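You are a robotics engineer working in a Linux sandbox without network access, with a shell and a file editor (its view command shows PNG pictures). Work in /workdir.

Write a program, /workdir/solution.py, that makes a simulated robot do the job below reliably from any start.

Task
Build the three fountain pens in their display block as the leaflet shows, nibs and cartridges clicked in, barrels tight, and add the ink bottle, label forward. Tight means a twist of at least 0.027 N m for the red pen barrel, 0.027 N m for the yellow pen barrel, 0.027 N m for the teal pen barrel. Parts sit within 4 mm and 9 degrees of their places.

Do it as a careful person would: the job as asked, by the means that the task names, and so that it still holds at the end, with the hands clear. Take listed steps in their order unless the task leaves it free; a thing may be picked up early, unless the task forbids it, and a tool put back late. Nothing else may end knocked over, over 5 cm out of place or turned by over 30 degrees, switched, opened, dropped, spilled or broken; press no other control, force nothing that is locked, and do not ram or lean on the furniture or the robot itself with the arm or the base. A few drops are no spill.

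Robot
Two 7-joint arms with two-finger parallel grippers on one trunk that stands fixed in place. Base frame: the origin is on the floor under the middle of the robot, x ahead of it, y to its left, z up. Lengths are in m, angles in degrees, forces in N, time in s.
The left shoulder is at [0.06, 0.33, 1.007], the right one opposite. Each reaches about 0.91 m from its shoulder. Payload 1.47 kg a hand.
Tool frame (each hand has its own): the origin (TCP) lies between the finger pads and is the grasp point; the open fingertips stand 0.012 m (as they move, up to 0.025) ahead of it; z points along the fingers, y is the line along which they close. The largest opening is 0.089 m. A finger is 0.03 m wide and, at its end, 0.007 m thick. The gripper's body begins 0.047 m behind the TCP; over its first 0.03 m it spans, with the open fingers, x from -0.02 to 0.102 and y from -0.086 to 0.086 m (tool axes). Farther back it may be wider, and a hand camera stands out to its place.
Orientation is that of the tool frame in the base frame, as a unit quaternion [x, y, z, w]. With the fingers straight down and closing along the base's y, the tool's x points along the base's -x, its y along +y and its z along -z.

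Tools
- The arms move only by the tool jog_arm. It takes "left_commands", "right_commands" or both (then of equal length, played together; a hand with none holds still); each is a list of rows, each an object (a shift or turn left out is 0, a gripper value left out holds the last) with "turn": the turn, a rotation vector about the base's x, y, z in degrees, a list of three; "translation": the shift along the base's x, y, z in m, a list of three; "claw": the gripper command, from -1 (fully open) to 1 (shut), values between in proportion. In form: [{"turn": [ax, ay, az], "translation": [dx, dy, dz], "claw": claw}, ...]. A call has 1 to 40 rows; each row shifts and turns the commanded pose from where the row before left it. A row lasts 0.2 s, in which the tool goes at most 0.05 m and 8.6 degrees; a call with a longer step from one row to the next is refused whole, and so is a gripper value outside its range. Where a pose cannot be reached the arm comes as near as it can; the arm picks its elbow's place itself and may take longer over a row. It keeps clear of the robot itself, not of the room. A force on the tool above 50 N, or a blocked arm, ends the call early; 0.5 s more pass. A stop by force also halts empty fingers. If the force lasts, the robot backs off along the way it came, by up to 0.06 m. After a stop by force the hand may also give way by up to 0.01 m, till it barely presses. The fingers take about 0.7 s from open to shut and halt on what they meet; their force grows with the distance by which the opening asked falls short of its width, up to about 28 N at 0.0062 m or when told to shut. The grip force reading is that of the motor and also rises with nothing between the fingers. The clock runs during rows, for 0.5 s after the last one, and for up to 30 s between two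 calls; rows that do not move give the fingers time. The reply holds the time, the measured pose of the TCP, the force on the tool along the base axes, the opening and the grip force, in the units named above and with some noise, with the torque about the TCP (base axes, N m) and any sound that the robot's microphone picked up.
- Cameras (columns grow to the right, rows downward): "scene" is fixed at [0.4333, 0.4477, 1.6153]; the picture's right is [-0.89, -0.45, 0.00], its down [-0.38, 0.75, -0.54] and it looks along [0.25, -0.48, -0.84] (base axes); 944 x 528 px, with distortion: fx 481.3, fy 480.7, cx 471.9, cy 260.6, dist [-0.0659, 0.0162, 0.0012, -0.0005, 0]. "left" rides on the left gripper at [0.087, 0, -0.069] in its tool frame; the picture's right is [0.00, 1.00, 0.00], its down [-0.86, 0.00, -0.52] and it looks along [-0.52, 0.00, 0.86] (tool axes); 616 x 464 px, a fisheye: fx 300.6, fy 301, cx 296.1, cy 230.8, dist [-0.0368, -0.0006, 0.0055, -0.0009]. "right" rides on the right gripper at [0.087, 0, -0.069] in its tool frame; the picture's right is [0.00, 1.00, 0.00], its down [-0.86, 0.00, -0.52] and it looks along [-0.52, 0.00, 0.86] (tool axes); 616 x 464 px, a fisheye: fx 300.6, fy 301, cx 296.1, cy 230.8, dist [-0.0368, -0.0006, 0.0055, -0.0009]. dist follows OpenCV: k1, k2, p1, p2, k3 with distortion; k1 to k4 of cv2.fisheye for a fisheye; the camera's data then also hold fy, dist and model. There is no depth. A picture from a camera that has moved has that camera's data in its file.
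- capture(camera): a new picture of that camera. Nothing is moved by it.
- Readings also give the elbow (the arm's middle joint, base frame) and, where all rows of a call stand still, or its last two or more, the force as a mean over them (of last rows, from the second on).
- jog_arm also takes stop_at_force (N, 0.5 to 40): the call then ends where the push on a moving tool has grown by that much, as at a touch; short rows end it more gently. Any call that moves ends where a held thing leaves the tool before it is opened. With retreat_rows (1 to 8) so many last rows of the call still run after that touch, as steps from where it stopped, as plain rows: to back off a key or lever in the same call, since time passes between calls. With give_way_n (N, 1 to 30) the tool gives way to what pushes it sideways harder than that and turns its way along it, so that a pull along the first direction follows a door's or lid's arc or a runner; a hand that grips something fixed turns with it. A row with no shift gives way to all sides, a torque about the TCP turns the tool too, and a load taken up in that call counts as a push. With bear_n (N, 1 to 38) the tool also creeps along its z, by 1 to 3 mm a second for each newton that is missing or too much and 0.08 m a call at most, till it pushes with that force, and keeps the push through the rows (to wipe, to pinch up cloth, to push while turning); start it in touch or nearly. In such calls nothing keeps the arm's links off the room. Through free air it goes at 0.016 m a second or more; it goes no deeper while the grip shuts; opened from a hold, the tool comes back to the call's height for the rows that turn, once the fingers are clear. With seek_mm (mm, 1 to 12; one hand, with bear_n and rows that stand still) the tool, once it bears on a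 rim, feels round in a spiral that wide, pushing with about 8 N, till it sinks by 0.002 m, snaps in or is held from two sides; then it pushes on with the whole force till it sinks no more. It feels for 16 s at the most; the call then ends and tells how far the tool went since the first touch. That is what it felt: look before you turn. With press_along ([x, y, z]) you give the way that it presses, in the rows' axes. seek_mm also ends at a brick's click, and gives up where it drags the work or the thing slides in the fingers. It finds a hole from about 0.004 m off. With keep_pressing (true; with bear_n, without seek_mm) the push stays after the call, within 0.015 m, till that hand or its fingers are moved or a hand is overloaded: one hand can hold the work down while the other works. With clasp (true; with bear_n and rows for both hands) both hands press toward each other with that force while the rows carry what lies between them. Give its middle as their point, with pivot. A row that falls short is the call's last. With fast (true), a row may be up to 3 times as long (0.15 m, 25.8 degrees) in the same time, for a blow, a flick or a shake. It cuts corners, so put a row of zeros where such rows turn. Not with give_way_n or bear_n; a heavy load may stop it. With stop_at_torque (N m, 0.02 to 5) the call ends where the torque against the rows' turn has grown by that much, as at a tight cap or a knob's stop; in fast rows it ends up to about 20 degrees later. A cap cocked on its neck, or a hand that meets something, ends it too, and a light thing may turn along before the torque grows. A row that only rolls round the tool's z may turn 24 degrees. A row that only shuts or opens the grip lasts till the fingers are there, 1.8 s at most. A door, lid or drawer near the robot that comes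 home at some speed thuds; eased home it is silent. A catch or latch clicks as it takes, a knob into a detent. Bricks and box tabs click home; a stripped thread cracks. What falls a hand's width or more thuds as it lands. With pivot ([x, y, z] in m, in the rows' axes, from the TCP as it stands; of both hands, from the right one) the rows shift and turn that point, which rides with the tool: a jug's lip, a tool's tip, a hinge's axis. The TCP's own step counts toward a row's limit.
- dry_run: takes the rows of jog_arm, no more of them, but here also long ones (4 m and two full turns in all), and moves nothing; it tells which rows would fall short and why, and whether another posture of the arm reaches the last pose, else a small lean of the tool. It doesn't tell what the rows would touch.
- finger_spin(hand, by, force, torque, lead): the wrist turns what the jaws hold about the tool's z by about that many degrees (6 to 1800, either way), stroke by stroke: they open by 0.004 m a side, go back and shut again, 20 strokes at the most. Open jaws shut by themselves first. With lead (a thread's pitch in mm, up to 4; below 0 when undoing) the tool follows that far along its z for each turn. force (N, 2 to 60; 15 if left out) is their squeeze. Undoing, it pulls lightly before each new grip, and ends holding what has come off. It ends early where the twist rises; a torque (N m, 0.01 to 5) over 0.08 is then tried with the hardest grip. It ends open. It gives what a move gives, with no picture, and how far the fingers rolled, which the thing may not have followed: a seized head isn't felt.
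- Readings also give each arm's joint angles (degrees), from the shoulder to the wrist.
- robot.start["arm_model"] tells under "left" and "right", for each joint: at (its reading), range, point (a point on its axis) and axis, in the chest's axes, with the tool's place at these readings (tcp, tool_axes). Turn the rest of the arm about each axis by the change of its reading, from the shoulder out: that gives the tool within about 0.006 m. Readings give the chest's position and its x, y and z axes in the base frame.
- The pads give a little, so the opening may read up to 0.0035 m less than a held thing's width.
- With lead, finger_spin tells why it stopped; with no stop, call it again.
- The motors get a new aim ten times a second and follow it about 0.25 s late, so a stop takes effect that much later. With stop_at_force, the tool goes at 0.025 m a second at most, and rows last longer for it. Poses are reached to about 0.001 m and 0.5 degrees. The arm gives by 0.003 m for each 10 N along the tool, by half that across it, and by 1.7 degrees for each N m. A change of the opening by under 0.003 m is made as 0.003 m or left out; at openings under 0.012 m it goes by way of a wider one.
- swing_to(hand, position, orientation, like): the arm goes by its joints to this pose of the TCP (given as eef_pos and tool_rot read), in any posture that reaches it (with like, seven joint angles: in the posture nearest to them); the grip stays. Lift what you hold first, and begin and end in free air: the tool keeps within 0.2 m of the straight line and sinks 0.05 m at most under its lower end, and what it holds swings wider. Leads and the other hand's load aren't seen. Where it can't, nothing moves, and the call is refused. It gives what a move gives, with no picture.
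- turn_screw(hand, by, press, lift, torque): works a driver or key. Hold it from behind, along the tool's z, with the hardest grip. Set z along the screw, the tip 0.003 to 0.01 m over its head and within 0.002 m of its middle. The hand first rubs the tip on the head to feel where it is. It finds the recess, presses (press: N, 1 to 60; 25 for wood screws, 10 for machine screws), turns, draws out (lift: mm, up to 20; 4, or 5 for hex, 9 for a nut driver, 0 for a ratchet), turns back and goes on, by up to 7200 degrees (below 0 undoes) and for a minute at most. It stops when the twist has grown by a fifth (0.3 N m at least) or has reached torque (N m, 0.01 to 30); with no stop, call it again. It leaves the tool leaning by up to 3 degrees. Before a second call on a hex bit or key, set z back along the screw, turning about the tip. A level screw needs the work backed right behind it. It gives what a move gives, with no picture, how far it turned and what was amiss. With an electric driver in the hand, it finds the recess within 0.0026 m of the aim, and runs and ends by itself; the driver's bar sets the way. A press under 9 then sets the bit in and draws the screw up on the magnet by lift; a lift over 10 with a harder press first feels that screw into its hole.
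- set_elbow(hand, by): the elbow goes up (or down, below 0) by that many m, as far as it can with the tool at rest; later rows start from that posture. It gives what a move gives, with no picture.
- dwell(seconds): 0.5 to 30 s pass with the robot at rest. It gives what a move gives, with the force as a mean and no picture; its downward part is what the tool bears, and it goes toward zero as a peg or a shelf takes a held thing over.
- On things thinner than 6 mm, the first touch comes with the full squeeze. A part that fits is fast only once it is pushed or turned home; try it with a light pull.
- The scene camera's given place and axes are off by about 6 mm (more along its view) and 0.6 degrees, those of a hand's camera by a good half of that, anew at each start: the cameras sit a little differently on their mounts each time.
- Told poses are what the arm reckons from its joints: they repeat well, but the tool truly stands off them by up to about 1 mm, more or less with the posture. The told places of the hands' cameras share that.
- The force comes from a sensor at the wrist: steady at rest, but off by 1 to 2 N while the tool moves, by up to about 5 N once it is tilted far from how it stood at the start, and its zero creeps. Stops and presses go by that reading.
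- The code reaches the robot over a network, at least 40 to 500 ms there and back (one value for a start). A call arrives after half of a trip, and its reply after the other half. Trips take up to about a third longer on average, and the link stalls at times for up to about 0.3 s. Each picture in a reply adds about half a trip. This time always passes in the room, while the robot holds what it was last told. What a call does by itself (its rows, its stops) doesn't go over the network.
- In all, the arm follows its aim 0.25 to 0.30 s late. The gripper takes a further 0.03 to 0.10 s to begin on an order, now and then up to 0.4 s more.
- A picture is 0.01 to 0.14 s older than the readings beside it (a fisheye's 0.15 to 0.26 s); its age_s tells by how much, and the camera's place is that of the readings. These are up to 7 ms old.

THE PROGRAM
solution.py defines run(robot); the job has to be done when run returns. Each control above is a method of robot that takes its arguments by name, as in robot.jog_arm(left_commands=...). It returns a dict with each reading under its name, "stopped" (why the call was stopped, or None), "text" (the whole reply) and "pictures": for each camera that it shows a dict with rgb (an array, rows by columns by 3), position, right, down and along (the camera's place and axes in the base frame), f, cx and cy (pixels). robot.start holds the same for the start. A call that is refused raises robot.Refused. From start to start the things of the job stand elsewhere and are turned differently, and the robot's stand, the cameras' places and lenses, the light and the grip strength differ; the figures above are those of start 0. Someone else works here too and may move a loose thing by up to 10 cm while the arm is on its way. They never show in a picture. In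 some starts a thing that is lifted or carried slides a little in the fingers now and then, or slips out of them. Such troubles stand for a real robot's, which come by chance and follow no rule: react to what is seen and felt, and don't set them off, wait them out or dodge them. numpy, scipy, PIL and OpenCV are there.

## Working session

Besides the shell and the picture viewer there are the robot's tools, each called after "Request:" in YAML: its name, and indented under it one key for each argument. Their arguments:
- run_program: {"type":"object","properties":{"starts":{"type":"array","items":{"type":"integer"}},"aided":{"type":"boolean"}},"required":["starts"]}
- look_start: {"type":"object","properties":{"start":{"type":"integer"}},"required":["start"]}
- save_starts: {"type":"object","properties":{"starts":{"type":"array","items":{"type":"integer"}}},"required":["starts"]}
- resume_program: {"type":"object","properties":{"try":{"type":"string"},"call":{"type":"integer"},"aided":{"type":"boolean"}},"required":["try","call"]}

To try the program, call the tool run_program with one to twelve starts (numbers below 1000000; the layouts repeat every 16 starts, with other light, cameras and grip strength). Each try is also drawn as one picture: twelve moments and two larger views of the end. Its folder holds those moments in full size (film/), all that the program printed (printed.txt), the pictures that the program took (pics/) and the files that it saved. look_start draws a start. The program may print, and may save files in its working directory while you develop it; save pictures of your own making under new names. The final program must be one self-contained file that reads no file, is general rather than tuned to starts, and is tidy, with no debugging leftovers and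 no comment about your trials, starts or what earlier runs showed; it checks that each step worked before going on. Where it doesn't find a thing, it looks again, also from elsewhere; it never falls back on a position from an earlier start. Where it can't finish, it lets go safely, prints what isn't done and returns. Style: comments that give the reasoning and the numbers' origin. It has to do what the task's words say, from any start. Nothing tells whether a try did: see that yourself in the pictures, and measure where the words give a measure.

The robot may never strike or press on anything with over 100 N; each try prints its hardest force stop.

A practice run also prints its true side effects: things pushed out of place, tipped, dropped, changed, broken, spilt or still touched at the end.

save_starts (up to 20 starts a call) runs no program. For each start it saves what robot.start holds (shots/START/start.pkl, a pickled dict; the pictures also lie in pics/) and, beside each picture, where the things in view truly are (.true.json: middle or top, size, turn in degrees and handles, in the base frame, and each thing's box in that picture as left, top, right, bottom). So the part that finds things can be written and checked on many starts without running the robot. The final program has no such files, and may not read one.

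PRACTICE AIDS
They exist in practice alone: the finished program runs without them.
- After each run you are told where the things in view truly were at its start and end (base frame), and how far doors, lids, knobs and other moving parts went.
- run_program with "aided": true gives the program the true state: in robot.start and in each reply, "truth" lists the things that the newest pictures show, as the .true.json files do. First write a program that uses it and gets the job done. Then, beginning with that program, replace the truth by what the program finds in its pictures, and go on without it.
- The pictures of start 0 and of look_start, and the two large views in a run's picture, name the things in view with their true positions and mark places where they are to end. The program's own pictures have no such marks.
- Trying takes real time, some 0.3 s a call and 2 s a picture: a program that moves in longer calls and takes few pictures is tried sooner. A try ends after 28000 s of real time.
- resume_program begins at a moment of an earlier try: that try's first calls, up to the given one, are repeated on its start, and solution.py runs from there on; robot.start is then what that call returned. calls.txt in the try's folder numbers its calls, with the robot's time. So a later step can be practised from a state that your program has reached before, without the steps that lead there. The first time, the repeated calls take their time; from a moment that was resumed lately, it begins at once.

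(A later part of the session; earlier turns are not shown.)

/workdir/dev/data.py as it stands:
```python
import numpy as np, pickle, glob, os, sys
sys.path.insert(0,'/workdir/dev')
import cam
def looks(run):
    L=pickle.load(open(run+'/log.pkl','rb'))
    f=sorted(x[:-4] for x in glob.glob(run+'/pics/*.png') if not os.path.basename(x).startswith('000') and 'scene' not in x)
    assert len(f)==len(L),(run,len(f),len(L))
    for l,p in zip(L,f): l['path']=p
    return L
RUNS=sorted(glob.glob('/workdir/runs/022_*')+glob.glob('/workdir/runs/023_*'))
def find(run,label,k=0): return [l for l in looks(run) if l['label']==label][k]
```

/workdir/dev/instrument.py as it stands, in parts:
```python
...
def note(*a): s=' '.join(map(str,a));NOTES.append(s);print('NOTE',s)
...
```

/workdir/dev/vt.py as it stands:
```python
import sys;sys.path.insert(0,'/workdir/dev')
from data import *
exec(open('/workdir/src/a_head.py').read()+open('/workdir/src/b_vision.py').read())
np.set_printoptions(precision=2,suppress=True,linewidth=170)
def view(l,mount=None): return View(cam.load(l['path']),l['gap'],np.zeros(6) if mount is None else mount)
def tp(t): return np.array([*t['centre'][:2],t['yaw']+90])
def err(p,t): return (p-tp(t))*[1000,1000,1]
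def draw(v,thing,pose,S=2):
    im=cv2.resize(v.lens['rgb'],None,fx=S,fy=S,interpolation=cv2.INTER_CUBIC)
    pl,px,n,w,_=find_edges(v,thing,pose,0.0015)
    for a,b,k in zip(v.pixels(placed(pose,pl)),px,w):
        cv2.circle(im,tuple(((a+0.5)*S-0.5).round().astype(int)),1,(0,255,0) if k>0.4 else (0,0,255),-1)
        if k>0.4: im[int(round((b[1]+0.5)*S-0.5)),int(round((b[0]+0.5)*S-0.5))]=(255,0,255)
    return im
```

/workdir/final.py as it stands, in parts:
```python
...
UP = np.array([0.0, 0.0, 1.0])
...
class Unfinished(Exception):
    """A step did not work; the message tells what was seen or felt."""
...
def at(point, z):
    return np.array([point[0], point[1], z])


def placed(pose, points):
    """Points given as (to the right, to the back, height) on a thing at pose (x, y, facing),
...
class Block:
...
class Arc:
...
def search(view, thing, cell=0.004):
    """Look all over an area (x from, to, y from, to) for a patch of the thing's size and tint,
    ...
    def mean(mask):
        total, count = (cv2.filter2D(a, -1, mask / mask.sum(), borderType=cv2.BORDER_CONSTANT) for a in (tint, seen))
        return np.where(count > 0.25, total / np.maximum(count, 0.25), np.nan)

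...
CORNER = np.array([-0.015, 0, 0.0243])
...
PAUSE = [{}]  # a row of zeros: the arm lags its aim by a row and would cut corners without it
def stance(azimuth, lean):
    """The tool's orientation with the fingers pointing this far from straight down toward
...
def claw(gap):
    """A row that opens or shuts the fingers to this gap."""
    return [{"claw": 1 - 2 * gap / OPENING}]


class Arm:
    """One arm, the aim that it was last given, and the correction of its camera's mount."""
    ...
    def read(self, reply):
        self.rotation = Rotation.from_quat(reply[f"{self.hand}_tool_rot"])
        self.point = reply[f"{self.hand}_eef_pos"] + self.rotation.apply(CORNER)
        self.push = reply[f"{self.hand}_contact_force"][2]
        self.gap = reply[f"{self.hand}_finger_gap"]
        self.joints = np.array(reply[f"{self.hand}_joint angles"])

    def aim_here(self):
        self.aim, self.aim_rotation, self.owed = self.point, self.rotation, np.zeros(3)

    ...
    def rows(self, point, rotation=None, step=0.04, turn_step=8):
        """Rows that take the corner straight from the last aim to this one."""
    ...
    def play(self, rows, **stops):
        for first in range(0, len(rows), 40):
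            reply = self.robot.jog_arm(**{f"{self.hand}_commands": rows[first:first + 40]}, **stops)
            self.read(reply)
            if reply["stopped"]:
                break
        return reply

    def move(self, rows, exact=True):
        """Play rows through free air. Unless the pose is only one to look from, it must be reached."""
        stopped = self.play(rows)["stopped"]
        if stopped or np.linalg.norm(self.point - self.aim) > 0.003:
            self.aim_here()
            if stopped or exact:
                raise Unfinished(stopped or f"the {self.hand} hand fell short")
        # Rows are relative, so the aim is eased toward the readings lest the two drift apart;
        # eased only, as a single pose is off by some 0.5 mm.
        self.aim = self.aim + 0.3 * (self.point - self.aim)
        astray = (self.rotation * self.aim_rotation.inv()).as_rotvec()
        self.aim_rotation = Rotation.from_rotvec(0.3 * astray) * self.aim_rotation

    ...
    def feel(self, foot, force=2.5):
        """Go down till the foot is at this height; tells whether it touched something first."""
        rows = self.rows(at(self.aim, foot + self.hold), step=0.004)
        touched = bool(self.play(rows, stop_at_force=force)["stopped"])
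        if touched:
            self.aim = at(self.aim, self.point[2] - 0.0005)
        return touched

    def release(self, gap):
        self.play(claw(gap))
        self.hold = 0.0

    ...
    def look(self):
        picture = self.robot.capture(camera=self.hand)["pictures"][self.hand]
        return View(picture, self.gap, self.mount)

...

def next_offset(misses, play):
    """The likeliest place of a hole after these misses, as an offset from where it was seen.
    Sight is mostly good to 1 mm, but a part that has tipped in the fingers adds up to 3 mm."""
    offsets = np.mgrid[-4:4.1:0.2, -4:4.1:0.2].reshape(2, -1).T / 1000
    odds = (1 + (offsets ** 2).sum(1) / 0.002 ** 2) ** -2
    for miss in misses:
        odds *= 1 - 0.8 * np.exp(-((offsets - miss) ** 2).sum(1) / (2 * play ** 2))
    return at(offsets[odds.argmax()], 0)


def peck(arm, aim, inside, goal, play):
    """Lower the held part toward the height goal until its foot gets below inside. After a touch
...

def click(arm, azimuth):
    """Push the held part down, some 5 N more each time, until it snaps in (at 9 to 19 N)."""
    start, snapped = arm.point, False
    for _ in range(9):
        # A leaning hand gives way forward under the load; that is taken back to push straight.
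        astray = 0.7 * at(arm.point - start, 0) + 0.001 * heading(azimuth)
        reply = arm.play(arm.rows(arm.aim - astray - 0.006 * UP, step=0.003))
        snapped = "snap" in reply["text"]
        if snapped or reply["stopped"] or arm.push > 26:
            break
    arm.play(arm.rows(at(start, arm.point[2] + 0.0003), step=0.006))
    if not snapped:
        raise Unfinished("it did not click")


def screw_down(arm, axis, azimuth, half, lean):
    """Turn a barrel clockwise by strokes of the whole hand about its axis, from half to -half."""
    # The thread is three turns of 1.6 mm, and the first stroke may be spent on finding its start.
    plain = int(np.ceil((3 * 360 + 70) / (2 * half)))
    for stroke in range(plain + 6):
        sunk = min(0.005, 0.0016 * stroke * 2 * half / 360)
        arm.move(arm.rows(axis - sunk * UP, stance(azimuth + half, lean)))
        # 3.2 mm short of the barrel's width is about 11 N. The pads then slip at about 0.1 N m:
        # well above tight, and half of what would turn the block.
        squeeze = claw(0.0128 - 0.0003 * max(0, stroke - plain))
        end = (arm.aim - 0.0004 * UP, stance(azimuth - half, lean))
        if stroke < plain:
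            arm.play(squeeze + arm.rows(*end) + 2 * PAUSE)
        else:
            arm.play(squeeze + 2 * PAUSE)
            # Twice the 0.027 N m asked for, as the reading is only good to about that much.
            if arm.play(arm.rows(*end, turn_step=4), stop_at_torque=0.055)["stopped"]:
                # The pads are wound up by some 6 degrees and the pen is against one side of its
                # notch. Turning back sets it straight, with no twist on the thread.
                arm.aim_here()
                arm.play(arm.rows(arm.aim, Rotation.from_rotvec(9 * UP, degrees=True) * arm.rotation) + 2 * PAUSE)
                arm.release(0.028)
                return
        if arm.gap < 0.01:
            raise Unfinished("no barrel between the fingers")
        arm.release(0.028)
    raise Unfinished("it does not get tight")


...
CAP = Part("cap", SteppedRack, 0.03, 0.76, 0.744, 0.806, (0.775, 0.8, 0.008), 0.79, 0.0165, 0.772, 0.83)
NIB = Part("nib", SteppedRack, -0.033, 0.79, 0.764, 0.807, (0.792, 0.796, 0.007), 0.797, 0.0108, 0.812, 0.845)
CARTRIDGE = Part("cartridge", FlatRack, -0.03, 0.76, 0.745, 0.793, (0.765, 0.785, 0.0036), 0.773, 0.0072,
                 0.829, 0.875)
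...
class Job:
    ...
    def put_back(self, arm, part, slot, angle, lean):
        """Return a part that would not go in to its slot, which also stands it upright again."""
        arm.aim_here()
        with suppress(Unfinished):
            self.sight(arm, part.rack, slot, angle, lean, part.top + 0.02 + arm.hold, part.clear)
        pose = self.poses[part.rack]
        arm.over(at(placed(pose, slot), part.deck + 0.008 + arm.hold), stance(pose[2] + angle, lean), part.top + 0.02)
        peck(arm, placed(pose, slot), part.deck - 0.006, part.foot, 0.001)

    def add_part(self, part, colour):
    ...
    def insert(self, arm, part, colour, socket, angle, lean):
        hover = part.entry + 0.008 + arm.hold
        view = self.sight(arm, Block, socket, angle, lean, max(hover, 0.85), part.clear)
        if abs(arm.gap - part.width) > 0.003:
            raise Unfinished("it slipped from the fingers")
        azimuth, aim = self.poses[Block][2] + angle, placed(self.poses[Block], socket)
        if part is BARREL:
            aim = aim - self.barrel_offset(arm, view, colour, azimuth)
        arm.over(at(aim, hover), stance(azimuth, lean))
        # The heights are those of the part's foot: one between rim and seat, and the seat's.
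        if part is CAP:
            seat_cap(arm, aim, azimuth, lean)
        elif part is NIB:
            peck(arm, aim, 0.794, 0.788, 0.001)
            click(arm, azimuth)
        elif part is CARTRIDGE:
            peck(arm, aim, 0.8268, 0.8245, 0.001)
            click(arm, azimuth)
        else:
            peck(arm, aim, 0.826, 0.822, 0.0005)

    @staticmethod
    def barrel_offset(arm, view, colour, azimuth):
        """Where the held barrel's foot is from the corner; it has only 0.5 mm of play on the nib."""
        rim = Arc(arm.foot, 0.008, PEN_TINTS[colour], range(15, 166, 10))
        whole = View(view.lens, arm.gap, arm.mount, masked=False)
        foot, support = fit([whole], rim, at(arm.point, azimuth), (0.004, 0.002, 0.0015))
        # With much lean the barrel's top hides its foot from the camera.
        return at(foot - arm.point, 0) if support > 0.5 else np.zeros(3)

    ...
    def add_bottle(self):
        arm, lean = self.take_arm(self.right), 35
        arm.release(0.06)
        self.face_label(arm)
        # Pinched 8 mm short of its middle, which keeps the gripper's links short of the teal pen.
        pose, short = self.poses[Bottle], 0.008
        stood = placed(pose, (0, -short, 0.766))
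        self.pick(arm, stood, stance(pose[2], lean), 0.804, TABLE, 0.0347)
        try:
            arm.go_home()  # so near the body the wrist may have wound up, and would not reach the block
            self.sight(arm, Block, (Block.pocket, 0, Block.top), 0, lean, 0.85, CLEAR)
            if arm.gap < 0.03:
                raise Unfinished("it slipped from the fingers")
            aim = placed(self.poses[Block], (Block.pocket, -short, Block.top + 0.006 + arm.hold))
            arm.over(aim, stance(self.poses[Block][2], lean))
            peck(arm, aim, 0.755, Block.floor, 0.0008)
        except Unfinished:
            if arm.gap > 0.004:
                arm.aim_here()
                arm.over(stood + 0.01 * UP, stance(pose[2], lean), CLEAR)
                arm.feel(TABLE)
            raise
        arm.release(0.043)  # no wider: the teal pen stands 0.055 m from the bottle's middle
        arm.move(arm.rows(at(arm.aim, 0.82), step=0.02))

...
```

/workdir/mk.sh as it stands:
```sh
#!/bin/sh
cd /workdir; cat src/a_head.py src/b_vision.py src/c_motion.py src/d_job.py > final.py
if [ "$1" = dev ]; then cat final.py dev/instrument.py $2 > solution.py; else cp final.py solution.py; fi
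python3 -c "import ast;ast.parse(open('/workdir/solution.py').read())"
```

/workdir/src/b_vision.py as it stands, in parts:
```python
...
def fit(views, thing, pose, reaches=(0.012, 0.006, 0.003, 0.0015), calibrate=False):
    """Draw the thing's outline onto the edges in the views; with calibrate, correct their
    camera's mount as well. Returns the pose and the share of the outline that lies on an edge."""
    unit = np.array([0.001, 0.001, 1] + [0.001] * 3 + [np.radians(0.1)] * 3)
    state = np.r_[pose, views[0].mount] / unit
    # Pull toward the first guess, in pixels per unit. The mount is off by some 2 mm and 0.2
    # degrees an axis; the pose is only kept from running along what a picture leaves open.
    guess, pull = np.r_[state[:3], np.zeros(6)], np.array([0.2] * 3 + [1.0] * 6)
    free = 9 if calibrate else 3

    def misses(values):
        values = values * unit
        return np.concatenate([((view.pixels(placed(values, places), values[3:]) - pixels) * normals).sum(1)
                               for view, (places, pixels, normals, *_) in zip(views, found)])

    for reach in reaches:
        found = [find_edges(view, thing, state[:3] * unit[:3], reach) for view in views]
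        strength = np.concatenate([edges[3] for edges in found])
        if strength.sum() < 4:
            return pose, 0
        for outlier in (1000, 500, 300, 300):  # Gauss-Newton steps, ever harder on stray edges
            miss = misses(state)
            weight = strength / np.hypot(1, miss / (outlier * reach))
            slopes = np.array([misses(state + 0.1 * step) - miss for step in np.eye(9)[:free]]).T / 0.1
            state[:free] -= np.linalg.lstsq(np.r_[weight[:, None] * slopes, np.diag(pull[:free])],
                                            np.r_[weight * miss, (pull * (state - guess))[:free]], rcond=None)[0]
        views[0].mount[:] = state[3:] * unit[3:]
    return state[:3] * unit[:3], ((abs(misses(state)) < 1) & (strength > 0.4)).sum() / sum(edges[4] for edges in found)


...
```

```bash
cd /workdir; cat > dev/x1.py <<'E'


def _run(robot):
    a=Arm(robot,'left');a.hold=0.046
    for k in range(3):
        a.look();x=TR['yellow pen cap'];note(a.point,a.push,a.gap,x['centre'],x['foot_top_z'],x['yaw'],x['tilt'],TR['teal pen cap']['centre'],TR['teal pen cap']['tilt'])
        a.read(robot.dwell(seconds=0.5))
    robot.capture(camera='scene')
E
./mk.sh dev dev/x1.py; awk '/===== yellow barrel tighten/{p=1} p' runs/025_start42/log.txt | head -16 | cut -c1-110;  grep -n " 6[0-3][0-9]\.[0-9] s" runs/025_start42/calls.txt | head -24 | tr '\n' ' '
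```

```text
===== yellow barrel tighten
tighten/take_arm/go_home r 572.1 p [ 0.5541 -0.3001  0.9945] foot 0.9945 e [-0.9 -0.1 -0.5] F [-1.0, 0.2, 0.5]
tighten/release l 573.7 p [0.5557 0.2999 0.9953] foot 0.9953 e [0.4 0.4 0.2] F [-0.5, 0.9, -0.5] M [-0.13, -0.
tighten/sight/stand_off l 576.5 p [0.6072 0.0643 0.9196] foot 0.9196 e [ 0.6  0.4 -0.4] F [-0.6, 1.5, -0.6] M 
  SEARCH Block [ 0.6967 -0.0145 -6.7391] 0.79
  LOC 41 Block True [ 0.6967 -0.0145 -6.7391] err [ 0.7 -2.5  0.3]
tighten l 578.4 p [0.7003 0.0148 0.9153] foot 0.9153 e [ 0.1 -0.5  0.3] F [-0.7, 1.1, -0.1] M [-0.11, -0.08, -
tighten/feel l 581.6 p [0.7007 0.0151 0.8663] foot 0.8663 e [ 0.5 -0.   0.3] F [-0.5, 0.7, -0.1] M [-0.08, -0.
tighten/screw_down l 583.6 p [0.7001 0.0157 0.8669] foot 0.8669 e [-0.   0.4  0.9] F [-0.8, 1.4, 0.4] M [-0.17
tighten/screw_down l 587.6 p [0.7002 0.0154 0.8667] foot 0.8667 e [ 0.  -0.1  0.8] F [-0.6, 0.9, 2.4] M [-0.15
tighten/screw_down/release l 588.7 p [0.7    0.0154 0.8652] foot 0.8652 e [-0.2 -0.  -0.7] F [-1.0, 0.9, 0.1] 
tighten/screw_down l 591.8 p [0.7003 0.0158 0.8659] foot 0.8659 e [0.1 0.5 0.3] F [-0.7, 1.1, 0.0] M [-0.11, -
tighten/screw_down l 595.8 p [0.7008 0.015  0.8652] foot 0.8652 e [ 0.6 -0.4 -0.1] F [-1.2, 1.0, 2.5] M [-0.18
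tighten/screw_down/release l 596.8 p [0.7003 0.0157 0.8649] foot 0.8649 e [ 0.1  0.2 -0.4] F [-1.1, 0.9, 0.1] 
tighten/screw_down l 599.8 p [0.7004 0.0149 0.8653] foot 0.8653 e [ 0.2 -0.4  0.2] F [-0.4, 1.1, 0.5] M [-0.13
tighten/screw_down l 603.6 p [0.6999 0.0152 0.8653] foot 0.8653 e [-0.3  0.   0.5] F [-1.1, 1.0, 2.7] M [-0.1,
380:380 603.6 s jog_arm 381:381 604.6 s jog_arm 382:382 607.6 s jog_arm 383:383 611.5 s jog_arm 384:384 612.5 s jog_arm 385:385 615.5 s jog_arm 386:386 619.3 s jog_arm 387:387 620.3 s jog_arm 388:388 623.4 s jog_arm 389:389 627.3 s jog_arm 390:390 628.3 s jog_arm 391:391 631.5 s jog_arm 392:392 635.5 s jog_arm 393:393 636.5 s jog_arm 394:394 639.5 s jog_arm 
```

Request:
resume_program:
  try: "025_start38"
  call: 134
  aided: true

```text
start 38: the program ran to its end; ended at 202 s after 7 calls; force stops 0; side effects: wj pen yellow cap is still touched; picture: runs/028_start38/film.png
truly, at the start (base frame, m): pen display block middle [0.767, -0.022, 0.756], turned -113.0 degrees; red pen cap middle [0.685, 0.245, 0.775], turned -91.0 degrees; yellow pen cap middle [0.684, 0.185, 0.775], turned -91.0 degrees; teal pen cap middle [0.686, 0.305, 0.775], turned -91.0 degrees; square ink bottle middle [0.57, -0.24, 0.77], turned -80.0 degrees; red nib unit middle [0.622, 0.186, 0.785], turned -91.0 degrees; red ink cartridge middle [0.735, -0.347, 0.769], turned -68.0 degrees; red pen barrel middle [0.768, -0.268, 0.785], turned -68.0 degrees; yellow nib unit middle [0.624, 0.306, 0.785], turned -91.0 degrees; yellow ink cartridge middle [0.712, -0.291, 0.769], turned -68.0 degrees; yellow pen barrel middle [0.79, -0.324, 0.785], turned -68.0 degrees; teal nib unit middle [0.623, 0.246, 0.785], turned -91.0 degrees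; teal ink cartridge middle [0.69, -0.235, 0.769], turned -68.0 degrees; teal pen barrel middle [0.745, -0.213, 0.785], turned -68.0 degrees; pen parts rack middle [0.656, 0.246, 0.765], turned -91.0 degrees
truly, at the end (base frame, m): pen display block middle [0.767, -0.022, 0.756], turned -113.0 degrees; red pen cap middle [0.685, 0.245, 0.775], turned -91.0 degrees; yellow pen cap middle [0.776, 0.005, 0.811], turned -113.0 degrees; teal pen cap middle [0.754, -0.049, 0.781], turned -111.0 degrees; square ink bottle middle [0.57, -0.24, 0.77], turned -80.0 degrees; red nib unit middle [0.622, 0.186, 0.785], turned -91.0 degrees; red ink cartridge middle [0.735, -0.347, 0.769], turned -68.0 degrees; red pen barrel middle [0.768, -0.268, 0.785], turned -68.0 degrees; yellow nib unit middle [0.624, 0.306, 0.785], turned -91.0 degrees; yellow ink cartridge middle [0.712, -0.291, 0.769], turned -68.0 degrees; yellow pen barrel middle [0.79, -0.324, 0.785], turned -68.0 degrees; teal nib unit middle [0.623, 0.246, 0.785], turned -91.0 degrees; teal ink cartridge middle [0.69, -0.235, 0.769], turned -68.0 degrees; teal pen barrel middle [0.745, -0.213, 0.785], turned -68.0 degrees; leaflet middle [1.017, -0.062, 0.873], turned -94.0 degrees; pen parts rack middle [0.656, 0.246, 0.765], turned -91.0 degrees
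[0.7786 0.0045 0.8297] 1.8 0.0168 [0.776, 0.006, 0.81] [0.779, 0.841] -113.0 1 [0.754, -0.049, 0.781] 0
[0.7774 0.005  0.8263] 0.8 0.0168 [0.776, 0.005, 0.811] [0.78, 0.842] -113.0 1 [0.754, -0.049, 0.781] 0
[0.7774 0.0049 0.8263] 0.8 0.0168 [0.776, 0.005, 0.811] [0.78, 0.842] -113.0 1 [0.754, -0.049, 0.781] 0 NOTE [0.7774 0.0049 0.8263] 0.8 0.0168 [0.776, 0.005, 0.811] [0.78, 0.842] -113.0 1 [0.754, -0.049, 0.781] 0
```

```bash
cd /workdir; cat > dev/x1.py <<'E'


def _run(robot):
    import re
    a=Arm(robot,'left')
    z=a.rotation.apply([0,0,1]);az=np.degrees(np.arctan2(z[1],z[0]))-48;H=a.point.copy()
    def tr():
        a.look();return [TR['yellow '+k]['yaw'] for k in ('pen cap','nib unit','pen barrel')],TR['yellow pen barrel']['foot_top_z'],TR['pen display block']['yaw']
    def check(th,g=0.0128):
        a.move(a.rows(H,stance(az+12,45)));a.play(claw(g)+2*PAUSE)
        r=a.play(a.rows(H,stance(az-12,45),turn_step=3)+PAUSE,stop_at_torque=th)
        m=re.search(r'row (\d+)',r['stopped'] or '')
        if r['stopped']: a.aim_here()
        a.release(0.028);return int(m.group(1)) if m else 0
    for th in (0.04,0.055): note('loose',th,[check(th) for k in range(7)])
    note(tr())
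    for k in range(9):
        H[2]=max(0.861,H[2]-0.0005)
        a.move(a.rows(H,stance(az+48,45)));a.play(claw(0.0128)+a.rows(H,stance(az-48,45))+2*PAUSE);a.release(0.028)
    note(tr())
    for th in (0.04,0.055,0.07): note('tight',th,[check(th) for k in range(5)])
    note('tight harder',[check(0.07,0.012) for k in range(5)])
    note(tr())
    for k in range(4):
        a.move(a.rows(H,stance(az,45)));a.play(claw(0.0128)+2*PAUSE+a.rows(H,stance(az+4,45))+2*PAUSE);a.release(0.028);note(tr())
E
./mk.sh dev dev/x1.py; sed -i "s/\[:300\] for n in NOTES\[:12\]),open('log.txt').read().split('\\\\n')\[-2\]\[:200\])/[:300] for n in NOTES[:14]),open('log.txt').read().split('\\\\n')[-2][:100])/" dev/instrument.py; tail -2 dev/instrument.py; ./mk.sh dev dev/x1.py
```

```text
    pickle.dump(LOG,open('log.pkl','wb'))
    print('\n'.join(n[:300] for n in NOTES[:14]),open('log.txt').read().split('\n')[-2][:100])
```

Request:
resume_program:
  try: "025_start42"
  call: 382
  aided: true

```text
start 42: the program ran to its end; ended at 679 s after 57 calls; force stops 0; side effects: none; picture: runs/029_start42/film.png
truly, at the start (base frame, m): pen display block middle [0.696, -0.012, 0.756], turned -97.0 degrees; red pen cap middle [0.646, 0.237, 0.775], turned -87.0 degrees; yellow pen cap middle [0.649, 0.177, 0.775], turned -87.0 degrees; teal pen cap middle [0.642, 0.296, 0.775], turned -87.0 degrees; square ink bottle middle [0.55, -0.202, 0.77], turned -77.0 degrees; red nib unit middle [0.588, 0.173, 0.785], turned -87.0 degrees; red ink cartridge middle [0.706, -0.311, 0.769], turned -105.0 degrees; red pen barrel middle [0.779, -0.269, 0.785], turned -105.0 degrees; yellow nib unit middle [0.58, 0.293, 0.785], turned -87.0 degrees; yellow ink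 cartridge middle [0.721, -0.254, 0.769], turned -105.0 degrees; yellow pen barrel middle [0.764, -0.327, 0.785], turned -105.0 degrees; teal nib unit middle [0.584, 0.233, 0.785], turned -87.0 degrees; teal ink cartridge middle [0.737, -0.196, 0.769], turned -105.0 degrees; teal pen barrel middle [0.795, -0.211, 0.785], turned -105.0 degrees; pen parts rack middle [0.617, 0.235, 0.765], turned -87.0 degrees
truly, at the end (base frame, m): pen display block middle [0.696, -0.012, 0.756], turned -97.0 degrees; red pen cap middle [0.705, 0.078, 0.781], turned -91.0 degrees; yellow pen cap middle [0.698, 0.018, 0.781], turned -96.0 degrees; teal pen cap middle [0.691, -0.042, 0.781], turned -98.0 degrees; square ink bottle middle [0.55, -0.202, 0.77], turned -77.0 degrees; red nib unit middle [0.707, 0.078, 0.808], turned -91.0 degrees; red pen barrel middle [0.707, 0.078, 0.858], turned -72.0 degrees; yellow nib unit middle [0.699, 0.018, 0.808], turned -93.0 degrees; yellow pen barrel middle [0.699, 0.018, 0.861], turned -91.0 degrees; teal nib unit middle [0.692, -0.042, 0.808], turned -97.0 degrees; teal ink cartridge middle [0.692, -0.042, 0.836], turned -89.0 degrees; teal pen barrel middle [0.794, -0.214, 0.785], turned -104.0 degrees; pen parts rack middle [0.616, 0.232, 0.765], turned -88.0 degrees; pen parts rack middle [0.75, -0.265, 0.75], turned -104.0 degrees; leaflet middle [1.028, 0.007, 0.873], turned -85.0 degrees
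loose 0.04 [5, 6, 2, 3, 2, 3, 3]
loose 0.055 [0, 0, 3, 2, 4, 3, 2]
EXC Traceback (most recent call last):
  File "solution.py", line 874, in run
    try: _run(Spy(robot))
         ~~~~^^^^^^^^^^^^
  File "solution.py", line 894, in _run
    note(tr())
         ~~^^
  File "solution.py", line 886, in tr
    a.look();return [TR['yellow '+k]['yaw'] for k in ('pen cap'
```

```bash
cd /workdir; cat > dev/x1.py <<'E'


def _run(robot):
    a=Arm(robot,'left')
    z=a.rotation.apply([0,0,1]);az=np.degrees(np.arctan2(z[1],z[0]))-48;H=a.point.copy()
    def tr():
        robot.capture(camera='scene');a.look();return [TR.get('yellow '+k,{}).get('yaw') for k in ('pen cap','nib unit','pen barrel')],TR['yellow pen barrel']['foot_top_z'],TR['pen display block']['yaw']
    def tw(r): return r['left_ft_torque'][2]-np.cross(a.rotation.apply(CORNER),r['left_contact_force'])[2]
    def stroke(half):
        a.move(a.rows(H,stance(az+half,45)));m=tw(a.play(claw(0.0128)+a.rows(H-0.0004*UP,stance(az-half,45))+3*PAUSE))
        return round(float(m-tw(a.play(claw(0.028)+3*PAUSE))),3)
    note('loose',[stroke(12) for k in range(8)])
    o=[]
    for k in range(9):
        H[2]=max(0.861,H[2]-0.0005);o.append(stroke(48))
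    note(o,tr())
    note('tight',[stroke(12) for k in range(8)])
    note('tight 48',[stroke(48) for k in range(5)])
    note(tr())
    for k in range(5):
        a.move(a.rows(H,stance(az,45)));a.play(claw(0.0128)+3*PAUSE+a.rows(H,stance(az+4,45))+2*PAUSE);a.release(0.028);note(tr())
E
./mk.sh dev dev/x1.py
```

```text
(no output)
```

Request:
resume_program:
  try: "025_start42"
  call: 382
  aided: true

```text
start 42: the program ran to its end; ended at 849 s after 119 calls; force stops 0; side effects: none; picture: runs/030_start42/film.png
truly, at the start (base frame, m): pen display block middle [0.696, -0.012, 0.756], turned -97.0 degrees; red pen cap middle [0.646, 0.237, 0.775], turned -87.0 degrees; yellow pen cap middle [0.649, 0.177, 0.775], turned -87.0 degrees; teal pen cap middle [0.642, 0.296, 0.775], turned -87.0 degrees; square ink bottle middle [0.55, -0.202, 0.77], turned -77.0 degrees; red nib unit middle [0.588, 0.173, 0.785], turned -87.0 degrees; red ink cartridge middle [0.706, -0.311, 0.769], turned -105.0 degrees; red pen barrel middle [0.779, -0.269, 0.785], turned -105.0 degrees; yellow nib unit middle [0.58, 0.293, 0.785], turned -87.0 degrees; yellow ink cartridge middle [0.721, -0.254, 0.769], turned -105.0 degrees; yellow pen barrel middle [0.764, -0.327, 0.785], turned -105.0 degrees; teal nib unit middle [0.584, 0.233, 0.785], turned -87.0 degrees; teal ink cartridge middle [0.737, -0.196, 0.769], turned -105.0 degrees; teal pen barrel middle [0.795, -0.211, 0.785], turned -105.0 degrees; pen parts rack middle [0.617, 0.235, 0.765], turned -87.0 degrees
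truly, at the end (base frame, m): pen display block middle [0.696, -0.012, 0.756], turned -97.0 degrees; red pen cap middle [0.705, 0.078, 0.781], turned -91.0 degrees; yellow pen cap middle [0.698, 0.018, 0.781], turned -91.0 degrees; teal pen cap middle [0.691, -0.042, 0.781], turned -98.0 degrees; square ink bottle middle [0.55, -0.202, 0.77], turned -77.0 degrees; red nib unit middle [0.707, 0.078, 0.808], turned -91.0 degrees; red pen barrel middle [0.707, 0.078, 0.858], turned -72.0 degrees; yellow nib unit middle [0.699, 0.018, 0.808], turned -88.0 degrees; yellow pen barrel middle [0.699, 0.018, 0.858], turned -68.0 degrees; teal nib unit middle [0.692, -0.042, 0.808], turned -97.0 degrees; teal ink cartridge middle [0.692, -0.042, 0.836], turned -89.0 degrees; teal pen barrel middle [0.794, -0.214, 0.785], turned -104.0 degrees; pen parts rack middle [0.616, 0.232, 0.765], turned -88.0 degrees; pen parts rack middle [0.75, -0.265, 0.75], turned -104.0 degrees; leaflet middle [1.028, 0.007, 0.873], turned -85.0 degrees
loose [-0.031, -0.002, 0.004, -0.002, -0.034, -0.002, 0.019, 0.008]
[-0.0, 0.034, -0.011, 0.022, 0.042, -0.044, 0.041, 0.073, 0.041] ([-103.0, -100.0, -81.0], [0.818, 0.898], -97.0)
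tight [0.059, 0.058, -0.017, 0.036, -0.004, 0.04, 0.012, 0.044]
tight 48 [0.083, 0.104, 0.083, 0.094, 0.064]
([-98.0, -95.0, -76.0], [0.818, 0.898], -97.0)
([-94.0, -91.0, -71.0], [0.818, 0.898], -97.0)
([-91.0, -88.0, -68.0], [0.818, 0.898], -97.0)
([-90.0, -88.0, -68.0], [0.818, 0.898], -97.0)
([-91.0, -88.0, -68.0], [0.818, 0.898], -97.0)
([-91.0, -88.0, -68.0], [0.818, 0.898], -97.0) NOTE ([-91.0, -88.0, -68.0], [0.818, 0.898], -97.0)
```

```bash
cd /workdir; awk '/===== teal nib/{p=1} p' runs/025_start42/log.txt | head -22 | cut -c1-100; cat > dev/x1.py <<'E'


def _run(robot):
    a=Arm(robot,'left');a.hold=0.033
    z=a.rotation.apply([0,0,1]);az=np.degrees(np.arctan2(z[1],z[0]));H=a.point.copy()
    def tr():
        a.look();return [(TR['teal '+k]['yaw'],TR['teal '+k]['foot_top_z']) for k in ('pen cap','nib unit')]
    a.move(a.rows(H,stance(az+28,30)));note(tr())
    peck(a,H,0.794,0.788,0.001);note(tr())
    try: click(a,az+28)
    except Unfinished: pass
    note(tr());a.release(0.03);a.move(a.rows(at(H,0.85)));note(tr())
E
./mk.sh dev dev/x1.py; t=$(awk '/===== teal nib/{p=1} p' runs/025_start42/log.txt | grep -m1 "add_part/insert l" | awk '{print $3}'); grep " $t s" runs/025_start42/calls.txt
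```

```text
===== teal nib add_part
add_part/sight/stand_off l 211.0 p [0.5143 0.2567 0.8505] foot 0.8505 e [ 0.  -0.3  0.5] F [0.2, 0.4
  SEARCH SteppedRack [0.6155 0.2312 2.7207] 0.63
  LOC 24 SteppedRack True [0.6155 0.2312 2.7207] err [-1.5 -0.8 -0.3]
add_part/pick l 213.2 p [0.5828 0.2292 0.8133] foot 0.8133 e [ 0.3 -0.5  0.3] F [0.3, 0.4, 0.2] M [-
add_part/pick/feel l 214.8 p [0.5832 0.2292 0.7975] foot 0.7975 e [ 0.6 -0.3  0.5] F [0.0, 0.6, 0.2]
add_part/pick l 215.8 p [0.5831 0.2293 0.7976] foot 0.7976 e [ 0.5 -0.2  0.6] F [0.1, 0.5, 0.0] M [-
add_part l 217.0 p [0.5828 0.2297 0.827 ] foot 0.7934 e [ 0.2  0.2 -0. ] F [0.0, 0.3, -0.3] M [-0.03
add_part/insert/sight/stand_off l 220.0 p [ 0.6233 -0.0041  0.8536] foot 0.8200 e [-0.1 -0.   0. ] F
  SEARCH Block [ 0.6946 -0.0132 -6.3951] 0.96
  LOC 25 Block True [ 0.6946 -0.0132 -6.3951] err [-1.4 -1.2  0.6]
add_part/insert l 221.4 p [ 0.6914 -0.0424  0.854 ] foot 0.8204 e [0.1 0.7 0.4] F [-0.3, 0.3, 0.0] M
add_part/insert/peck/feel l 223.8 p [ 0.6906 -0.0431  0.8214] foot 0.7878 e [-0.7 -0.3 -0.2] F [0.3,
add_part/insert/click l 225.0 p [ 0.6915 -0.0433  0.8204] foot 0.7868 e [ 1.1 -1.   4.8] F [0.1, 0.0
add_part/insert/click l 226.2 p [ 0.6915 -0.0438  0.8201] foot 0.7866 e [ 2.5 -2.1 10.6] F [-0.2, 0.
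add_part/insert/click l 227.4 p [ 0.6908 -0.0428  0.8191] foot 0.7856 e [ 3.3 -2.  15.6] F [0.2, 0.7
add_part/insert/click l 228.6 p [ 0.6905 -0.0429  0.8195] foot 0.7859 e [-0.1  0.2  0. ] F [0.9, 0.1
add_part/release l 229.6 p [ 0.6904 -0.0429  0.8193] foot 0.7857 e [-0.2  0.2 -0.2] F [-0.1, 0.4, 0.
add_part l 230.6 p [ 0.6906 -0.0431  0.8453] foot 0.8453 e [-0.   0.   0.3] F [0.3, 0.4, 0.1] M [-0.
===== yellow nib add_part
add_part/sight/stand_off l 234.4 p [0.5079 0.3115 0.85  ] foot 0.8500 e [ 0.1 -0.1 -0. ] F [0.0, 0.3
  SEARCH SteppedRack [0.6153 0.2309 2.7531] 0.65
164 221.4 s jog_arm
```

Request:
resume_program:
  try: "025_start42"
  call: 164
  aided: true

```text
start 42: the program ran to its end; ended at 233 s after 12 calls; force stops 0; side effects: none; picture: runs/031_start42/film.png
truly, at the start (base frame, m): pen display block middle [0.696, -0.012, 0.756], turned -97.0 degrees; red pen cap middle [0.646, 0.237, 0.775], turned -87.0 degrees; yellow pen cap middle [0.649, 0.177, 0.775], turned -87.0 degrees; teal pen cap middle [0.642, 0.296, 0.775], turned -87.0 degrees; square ink bottle middle [0.55, -0.202, 0.77], turned -77.0 degrees; red nib unit middle [0.588, 0.173, 0.785], turned -87.0 degrees; red ink cartridge middle [0.706, -0.311, 0.769], turned -105.0 degrees; red pen barrel middle [0.779, -0.269, 0.785], turned -105.0 degrees; yellow nib unit middle [0.58, 0.293, 0.785], turned -87.0 degrees; yellow ink cartridge middle [0.721, -0.254, 0.769], turned -105.0 degrees; yellow pen barrel middle [0.764, -0.327, 0.785], turned -105.0 degrees; teal nib unit middle [0.584, 0.233, 0.785], turned -87.0 degrees; teal ink cartridge middle [0.737, -0.196, 0.769], turned -105.0 degrees; teal pen barrel middle [0.795, -0.211, 0.785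], turned -105.0 degrees; pen parts rack middle [0.617, 0.235, 0.765], turned -87.0 degrees
truly, at the end (base frame, m): pen display block middle [0.696, -0.012, 0.756], turned -97.0 degrees; red pen cap middle [0.704, 0.078, 0.781], turned -96.0 degrees; yellow pen cap middle [0.698, 0.018, 0.781], turned -99.0 degrees; teal pen cap middle [0.691, -0.041, 0.781], turned -98.0 degrees; square ink bottle middle [0.55, -0.202, 0.77], turned -77.0 degrees; red nib unit middle [0.587, 0.171, 0.785], turned -88.0 degrees; red ink cartridge middle [0.706, -0.311, 0.769], turned -105.0 degrees; red pen barrel middle [0.779, -0.269, 0.785], turned -105.0 degrees; yellow nib unit middle [0.581, 0.291, 0.785], turned -87.0 degrees; yellow ink cartridge middle [0.721, -0.254, 0.769], turned -105.0 degrees; yellow pen barrel middle [0.764, -0.327, 0.785], turned -105.0 degrees; teal nib unit middle [0.692, -0.042, 0.808], turned -69.0 degrees; teal ink cartridge middle [0.737, -0.196, 0.769], turned -105.0 degrees; teal pen barrel middle [0.795, -0.211, 0.785], turned -105.0 degrees; pen parts rack middle [0.75, -0.261, 0.75], turned -105.0 degrees; pen parts rack middle [0.617, 0.232, 0.765], turned -87.0 degrees
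[(-98.0, [0.75, 0.812]), (-69.0, [0.82, 0.863])]
[(-98.0, [0.75, 0.812]), (-69.0, [0.787, 0.831])]
[(-98.0, [0.75, 0.812]), (-69.0, [0.786, 0.829])]
[(-98.0, [0.75, 0.812]), (-69.0, [0.786, 0.829])] NOTE [(-98.0, [0.75, 0.812]), (-69.0, [0.786, 0.829])]
```

```bash
cd /workdir; cat > dev/ed.py <<'E'
def sub(f,a,b):
    s=open(f).read();assert s.count(a)==1,(f,a,s.count(a));open(f,'w').write(s.replace(a,b))
def between(f,a,b,new):
    s=open(f).read();i=s.index(a);j=s.index(b,i) if b else len(s);open(f,'w').write(s[:i]+new+s[j:])
A,B,C,D=('/workdir/src/%s.py'%n for n in('a_head','b_vision','c_motion','d_job'));I='/workdir/dev/instrument.py'
E
cd dev; python3 - <<'E'
from ed import *
sub(C,'''        self.push = reply[f"{self.hand}_contact_force"][2]
''','''        self.force = np.array(reply[f"{self.hand}_contact_force"])
        torque = reply[f"{self.hand}_ft_torque"] - np.cross(self.rotation.apply(CORNER), self.force)
        self.twist = torque[2]  # about the upright through the corner
''')
sub(C,"arm.push > 26","arm.force[2] > 26")
sub(C,'''        stopped = self.play(rows)["stopped"]
        if stopped or np''','''        stopped = self.play(rows)["stopped"]
        if not stopped and np.linalg.norm(self.point - self.aim) > 0.002:
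            stopped = self.play(2 * PAUSE)["stopped"]  # it may only be late
        if stopped or np''')
sub(C,'''        for first in range(0, len(rows), 40):''','''        """Play rows, in calls of at most 40, until one of the calls is stopped."""
        for first in range(0, len(rows), 40):''')
between(C,"def next_offset(","def click(",'''def peck(arm, aim, rim, inside, goal, play, tries=80):
    """Lower the held part at aim toward the height goal; tells whether its foot got below inside.
    After a touch it is lifted over the rim and tried beside, since dragged along it would take
    the loose work with it. play is how far from the hole's middle the part still goes in."""
    offsets = np.mgrid[-4:4.1:0.2, -4:4.1:0.2, 0:1].reshape(3, -1).T / 1000
    misses = []
    for _ in range(tries):
        asked, touched = arm.aim, arm.feel(goal)
        if arm.gap < 0.004:
            raise Unfinished("it slipped from the fingers")
        if not touched or arm.foot < inside:
            return True
        if 0.001 < arm.foot - rim < 0.006:  # it met the rim early, so it has slid down in the fingers
            arm.hold += arm.foot - rim - 0.0005
        # Each miss makes the hole less likely where the hand was and, less so, where it was sent.
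        # Sight is mostly good to 1 mm, but a part that has tipped in the fingers adds up to 3 mm.
        misses += [(arm.point, 0.75), (at(asked, arm.point[2]), 0.25)]
        odds = (1 + (offsets ** 2).sum(1) / 0.002 ** 2) ** -2
        for point, weight in misses:
            if point[2] - arm.hold >= inside:
                odds *= 1 - weight * np.exp(-((offsets - at(point - aim, 0)) ** 2).sum(1) / (2 * play ** 2))
        lifted = max(arm.foot, rim) + 0.005 + arm.hold
        arm.move(arm.rows(at(arm.aim, lifted), step=0.01) + PAUSE
                 + arm.rows(at(aim + offsets[odds.argmax()], lifted)))
    return False


def seat_cap(arm, aim, azimuth, lean):
    """Lower a cap to its socket's floor; tells whether it got there. Its clip stops on the block's
    top (foot at 0.7635) unless it is within 6 degrees of the socket's notch, and in the notch it
    catches once more (at 0.758) unless the cap is within 0.5 mm of the middle."""
    for twist in (0, 9, -9, 18, -18):  # it may have turned in the fingers
        arm.move(arm.rows(arm.aim, stance(azimuth + twist, lean)))
        if peck(arm, aim, Block.top, 0.762, 0.752, 0.0008, tries=10):
            return arm.foot < 0.756 or peck(arm, arm.point, Block.top, 0.756, 0.752, 0.0005, tries=40)
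    return False


''')
sub(C,'''    """Push the held part down, some 5 N more each time, until it snaps in (at 9 to 19 N)."""''','''    """Push the held part down, some 5 N more each time; tells whether it snapped in (it takes
    9 to 19 N)."""''')
sub(C,'''    if not snapped:
        raise Unfinished("it did not click")
''','''    return snapped
''')
between(C,"def screw_down(",None,'''def screw_down(arm, axis, azimuth, half, lean):
    """Turn a barrel clockwise about its axis until it is tight, by strokes of the whole hand
    from half to the one side of this azimuth to half to the other."""
    # The thread is three turns of 1.6 mm; 70 degrees more take up the play and wind up the pads.
    needed = int(np.ceil((3 * 360 + 70) / (2 * half)))
    for stroke in range(1, needed + 9):
        point = axis - min(0.005, 0.0016 * (stroke - 1) * 2 * half / 360) * UP
        arm.move(arm.rows(point, stance(azimuth + half, lean)))
        # 3.2 mm short of the barrel's width is about 11 N. The pads then slip at about 0.09 N m:
        # well above tight, and too little to turn the block.
        squeeze = claw(0.0128 - 0.0002 * max(0, stroke - needed))
        arm.play(squeeze + arm.rows(point - 0.0004 * UP, stance(azimuth - half, lean)) + 3 * PAUSE)
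        if arm.gap < 0.0145:
            raise Unfinished("there is no barrel between the fingers")
        # The sensor's zero creeps and is off while the hand moves, so the twist is what goes at
        # rest when the fingers open. That is good to 0.02 N m, hence 0.05 for the 0.027 asked.
        wound = arm.twist
        arm.play(claw(0.028) + 3 * PAUSE)
        if stroke >= needed and wound - arm.twist > 0.05:
            # The pen has gone along to one side of its notch, and turns back freely to the middle.
            arm.play(claw(0.0128) + 3 * PAUSE + arm.rows(arm.aim, stance(azimuth - half + 4, lean)) + PAUSE)
            arm.release(0.028)
            return
    raise Unfinished("it does not get tight")


''')
between(D,"        # The heights are those of the part's foot","    @staticmethod",'''        # The heights are the foot's: on the rim, between rim and seat, and on the seat.
        if part is CAP:
            done = seat_cap(arm, aim, azimuth, lean)
        elif part is NIB:
            done = peck(arm, aim, 0.812, 0.796, 0.788, play=0.001) and click(arm, azimuth)
        elif part is CARTRIDGE:
            done = peck(arm, aim, 0.829, 0.8268, 0.8245, play=0.001) and click(arm, azimuth)
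        else:
            done = peck(arm, aim, 0.829, 0.826, 0.822, play=0.0005)
        if not done:
            raise Unfinished("it does not go home")

''')
sub(D,"        peck(arm, placed(pose, slot), part.deck - 0.006, part.foot, 0.001)\n","        if not peck(arm, placed(pose, slot), part.deck, part.deck - 0.006, part.foot, play=0.001):\n            arm.feel(part.foot)  # then at least let go of it standing on the rack\n")
sub(D,"            peck(arm, aim, 0.755, Block.floor, 0.0008)\n",'            if not peck(arm, aim, Block.top, 0.758, Block.floor, play=0.0008):\n                raise Unfinished("it does not go into its pocket")\n')
E
cd ..; ./mk.sh dev; cat > dev/t10.py <<'E'
from vt import *
import collections
N={'Block':'pen display block','SteppedRack':'rackL','FlatRack':'rackR','Bottle':'square ink bottle'}
for r in sorted(glob.glob('/workdir/runs/'+sys.argv[1]+'_*')):
    S=collections.defaultdict(list)
    for l in looks(r):
        if l.get('ok') and 'sight' in l['label'] and N[l['thing']] in l['truth']:
            S[l['hand'][0],l['thing'][:5],l['step'].split()[-1][:3] if l['thing']=='Block' else ''].append(err(l['pose'],l['truth'][N[l['thing']]])[:2])
    print(r[-7:],' '.join('%s%s%s(%.1f,%.1f)±%.1f'%(*k,*np.mean(v,0),np.std(v,0).max()) for k,v in S.items() if k[2]!='ins'))
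E
cd dev; python3 t10.py 025; grep -h "FIT" ../runs/025_*/log.txt | grep -v arc | cut -c1-130;  grep -h "FIT arc" ../runs/025_*/log.txt | awk '{print $(NF-7), $(NF-6)}' | tr '\n' ';'; for s in 32 37 38 42; do awk '/=====/{if(n)printf "%s:%s ",k,n; n=0;k=substr($3,1,3)} /peck\/feel/{n++} END{print ""}' ../runs/025_start$s/log.txt; done
```

```text
start32 lStepp(0.1,1.2)±0.8 rFlatR(-1.0,-1.0)±0.4 lBlockadd(-0.4,0.6)±0.5 rBlockadd(-0.1,-0.9)±0.5 lBlocktig(-0.0,0.9)±0.5 rBlocktig(-0.3,-0.8)±0.0 rBottl(-0.6,-0.1)±0.0
start37 lStepp(0.0,-0.2)±0.5 rFlatR(0.6,-0.3)±0.5 lBlockadd(1.4,0.7)±0.4 rBlockadd(1.4,-0.3)±0.3 lBlocktig(2.2,0.8)±0.3 rBlocktig(2.1,-0.3)±0.0 rBottl(0.3,-0.5)±0.1
start38 lStepp(-0.9,-0.6)±0.3 rFlatR(0.2,0.7)±0.5 lBlockadd(-0.6,-0.6)±0.4 rBlockadd(0.8,0.2)±0.5 lBlocktig(0.0,-0.3)±0.4 rBlocktig(0.8,0.4)±0.0 rBottl(-0.1,2.8)±0.1
start42 lStepp(-0.9,-2.0)±0.9 rFlatR(0.4,-1.0)±0.9 lBlockadd(-0.9,-1.9)±0.8 rBlockadd(1.4,-0.7)±0.6 lBlocktig(0.9,-2.9)±0.4 rBlocktig(2.2,-1.1)±0.0 rBottl(-0.0,1.7)±0.0
  FIT Block [ 0.7755  0.009  -3.6302] 0.89 [ 0.03    2.6657 -5.9585  3.2468 -1.4631 -0.644 ]
  FIT Block [ 0.7749  0.0071 -3.7597] 0.81 [ 3.544  -1.7756 -1.6641 -4.4045 -4.242  -1.979 ]
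  FIT Block [  0.7933   0.0048 -12.1009] 0.87 [-0.5358 -1.6008 -0.6876 -2.1452  1.1916  0.3039]
  FIT Block [  0.7934   0.0041 -12.4252] 0.7 [-1.6878 -2.7878  3.1944  2.3136 -2.6251  1.4034]
  FIT Block [  0.766   -0.0225 -22.761 ] 0.81 [-1.4313  2.7098 -6.4506  1.233  -0.9514  1.0397]
  FIT Block [  0.7673  -0.0218 -22.3711] 0.7 [ 2.0097 -3.84    0.7013 -5.091  -2.266  -0.2884]
  FIT Block [ 0.6952 -0.0137 -6.4813] 0.75 [ 2.0801 -4.6008  5.1496 -3.6626 -1.5655 -0.6289]
  FIT Block [ 0.6977 -0.012  -6.6517] 0.56 [ 2.7501  0.9614 -3.5208  2.7978 -1.9106 -0.9546]
[ 3.544;[ 3.544;[ 3.544;29.1442] 0.31;25.7764] 1.0;22.4871] 1.0;0.69 [;1.0 [;1.0 [;1.0 [;1.0 [;0.88 [;cap:1 cap:10 cap:1 nib:1 nib:1 nib:1 car:8 car:2 car:5 bar:6 bar:1 bar:2 bot:1 
cap:1 cap:2 cap:1 nib:1 nib:1 nib:1 car:1 car:1 car:1 bar:1 bar:2 bar:6 bot:1 
cap:15 cap:9 cap:2 nib:1 nib:1 nib:1 car:1 car:1 car:5 bar:1 bar:1 bar:6 bot:1 
cap:9 cap:1 cap:1 nib:1 nib:1 nib:1 car:2 car:2 car:4 bar:7 bar:8 bar:9 bot:1 
```

```bash
cd /workdir/dev; cat > t11.py <<'E'
import vt
from vt import *
import inspect
src=open('/workdir/src/b_vision.py').read()
runs=sorted(sum([glob.glob('/workdir/runs/'+k+'_*') for k in sys.argv[1:]],[]))
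D={}
for r in runs:
    L=looks(r)
    for h in('left','right'):
        ls=[l for l in L if l['hand']==h]
        cal=[l for l in ls if l['label'].endswith('survey')][:4];high=[l for l in ls if 'survey/find' in l['label'] and l.get('thing')=='Block' and l['ok']][:1]
        test=[l for l in ls if l.get('thing')=='Block' and 'sight' in l['label'] and 'insp' not in l['label']]
        m=np.zeros(6);D[r,h]=m,[view(l,m) for l in cal],[view(l,m) for l in high],[(view(l,m),l) for l in test],cal[0]['truth']['pen display block']
for name,pull,hi in (('now',(1,1),0),('hi',(1,1),1),('weak',(0.3,0.3),0),('weak hi',(0.3,0.3),1),('w rot',(1,0.3),1),('s rot',(0.5,3),1)):
    exec(src.replace("[1.0] * 6","[%s]*3+[%s]*3"%pull),vt.__dict__)
    E=[];W=[]
    for (r,h),(m,cal,high,test,t) in D.items():
        m[:]=0;p,s=vt.fit(cal+high*hi,vt.Block,tp(t)+[0.003,-0.003,1],calibrate=True)
        e=[]
        for v,l in test:
            q,s=vt.fit([v],vt.Block,p,(0.004,0.002,0.0015));u=[vt.Block.sockets[l['step'].split()[0]] if 'ink' not in l['step'] else 0.085,0,0]
            e.append((placed(q,u)-placed(tp(l['truth']['pen display block']),u))[:2]*1000)
        e=np.array(e);E+=list(e);W+=list(e-e.mean(0))
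    E=np.array(E);print(name,'bias',E.mean(0),'rms',np.sqrt((E**2).mean(0)),'max',abs(E).max(0),'within',np.std(W,0))
E
python3 t11.py 025
```

```text
now bias [ 0.36 -0.39] rms [1.2  1.02] max [2.71 3.08] within [0.65 0.35]
hi bias [ 0.5  -0.26] rms [1.23 1.08] max [2.75 2.7 ] within [0.64 0.38]
weak bias [ 0.47 -0.49] rms [1.23 1.27] max [2.83 3.76] within [0.63 0.41]
weak hi bias [ 0.65 -0.36] rms [1.23 1.15] max [2.91 2.88] within [0.61 0.45]
w rot bias [ 0.41 -0.28] rms [1.19 1.11] max [2.86 2.73] within [0.67 0.39]
s rot bias [ 0.74 -0.23] rms [1.51 1.14] max [3.37 2.79] within [0.67 0.4 ]
```

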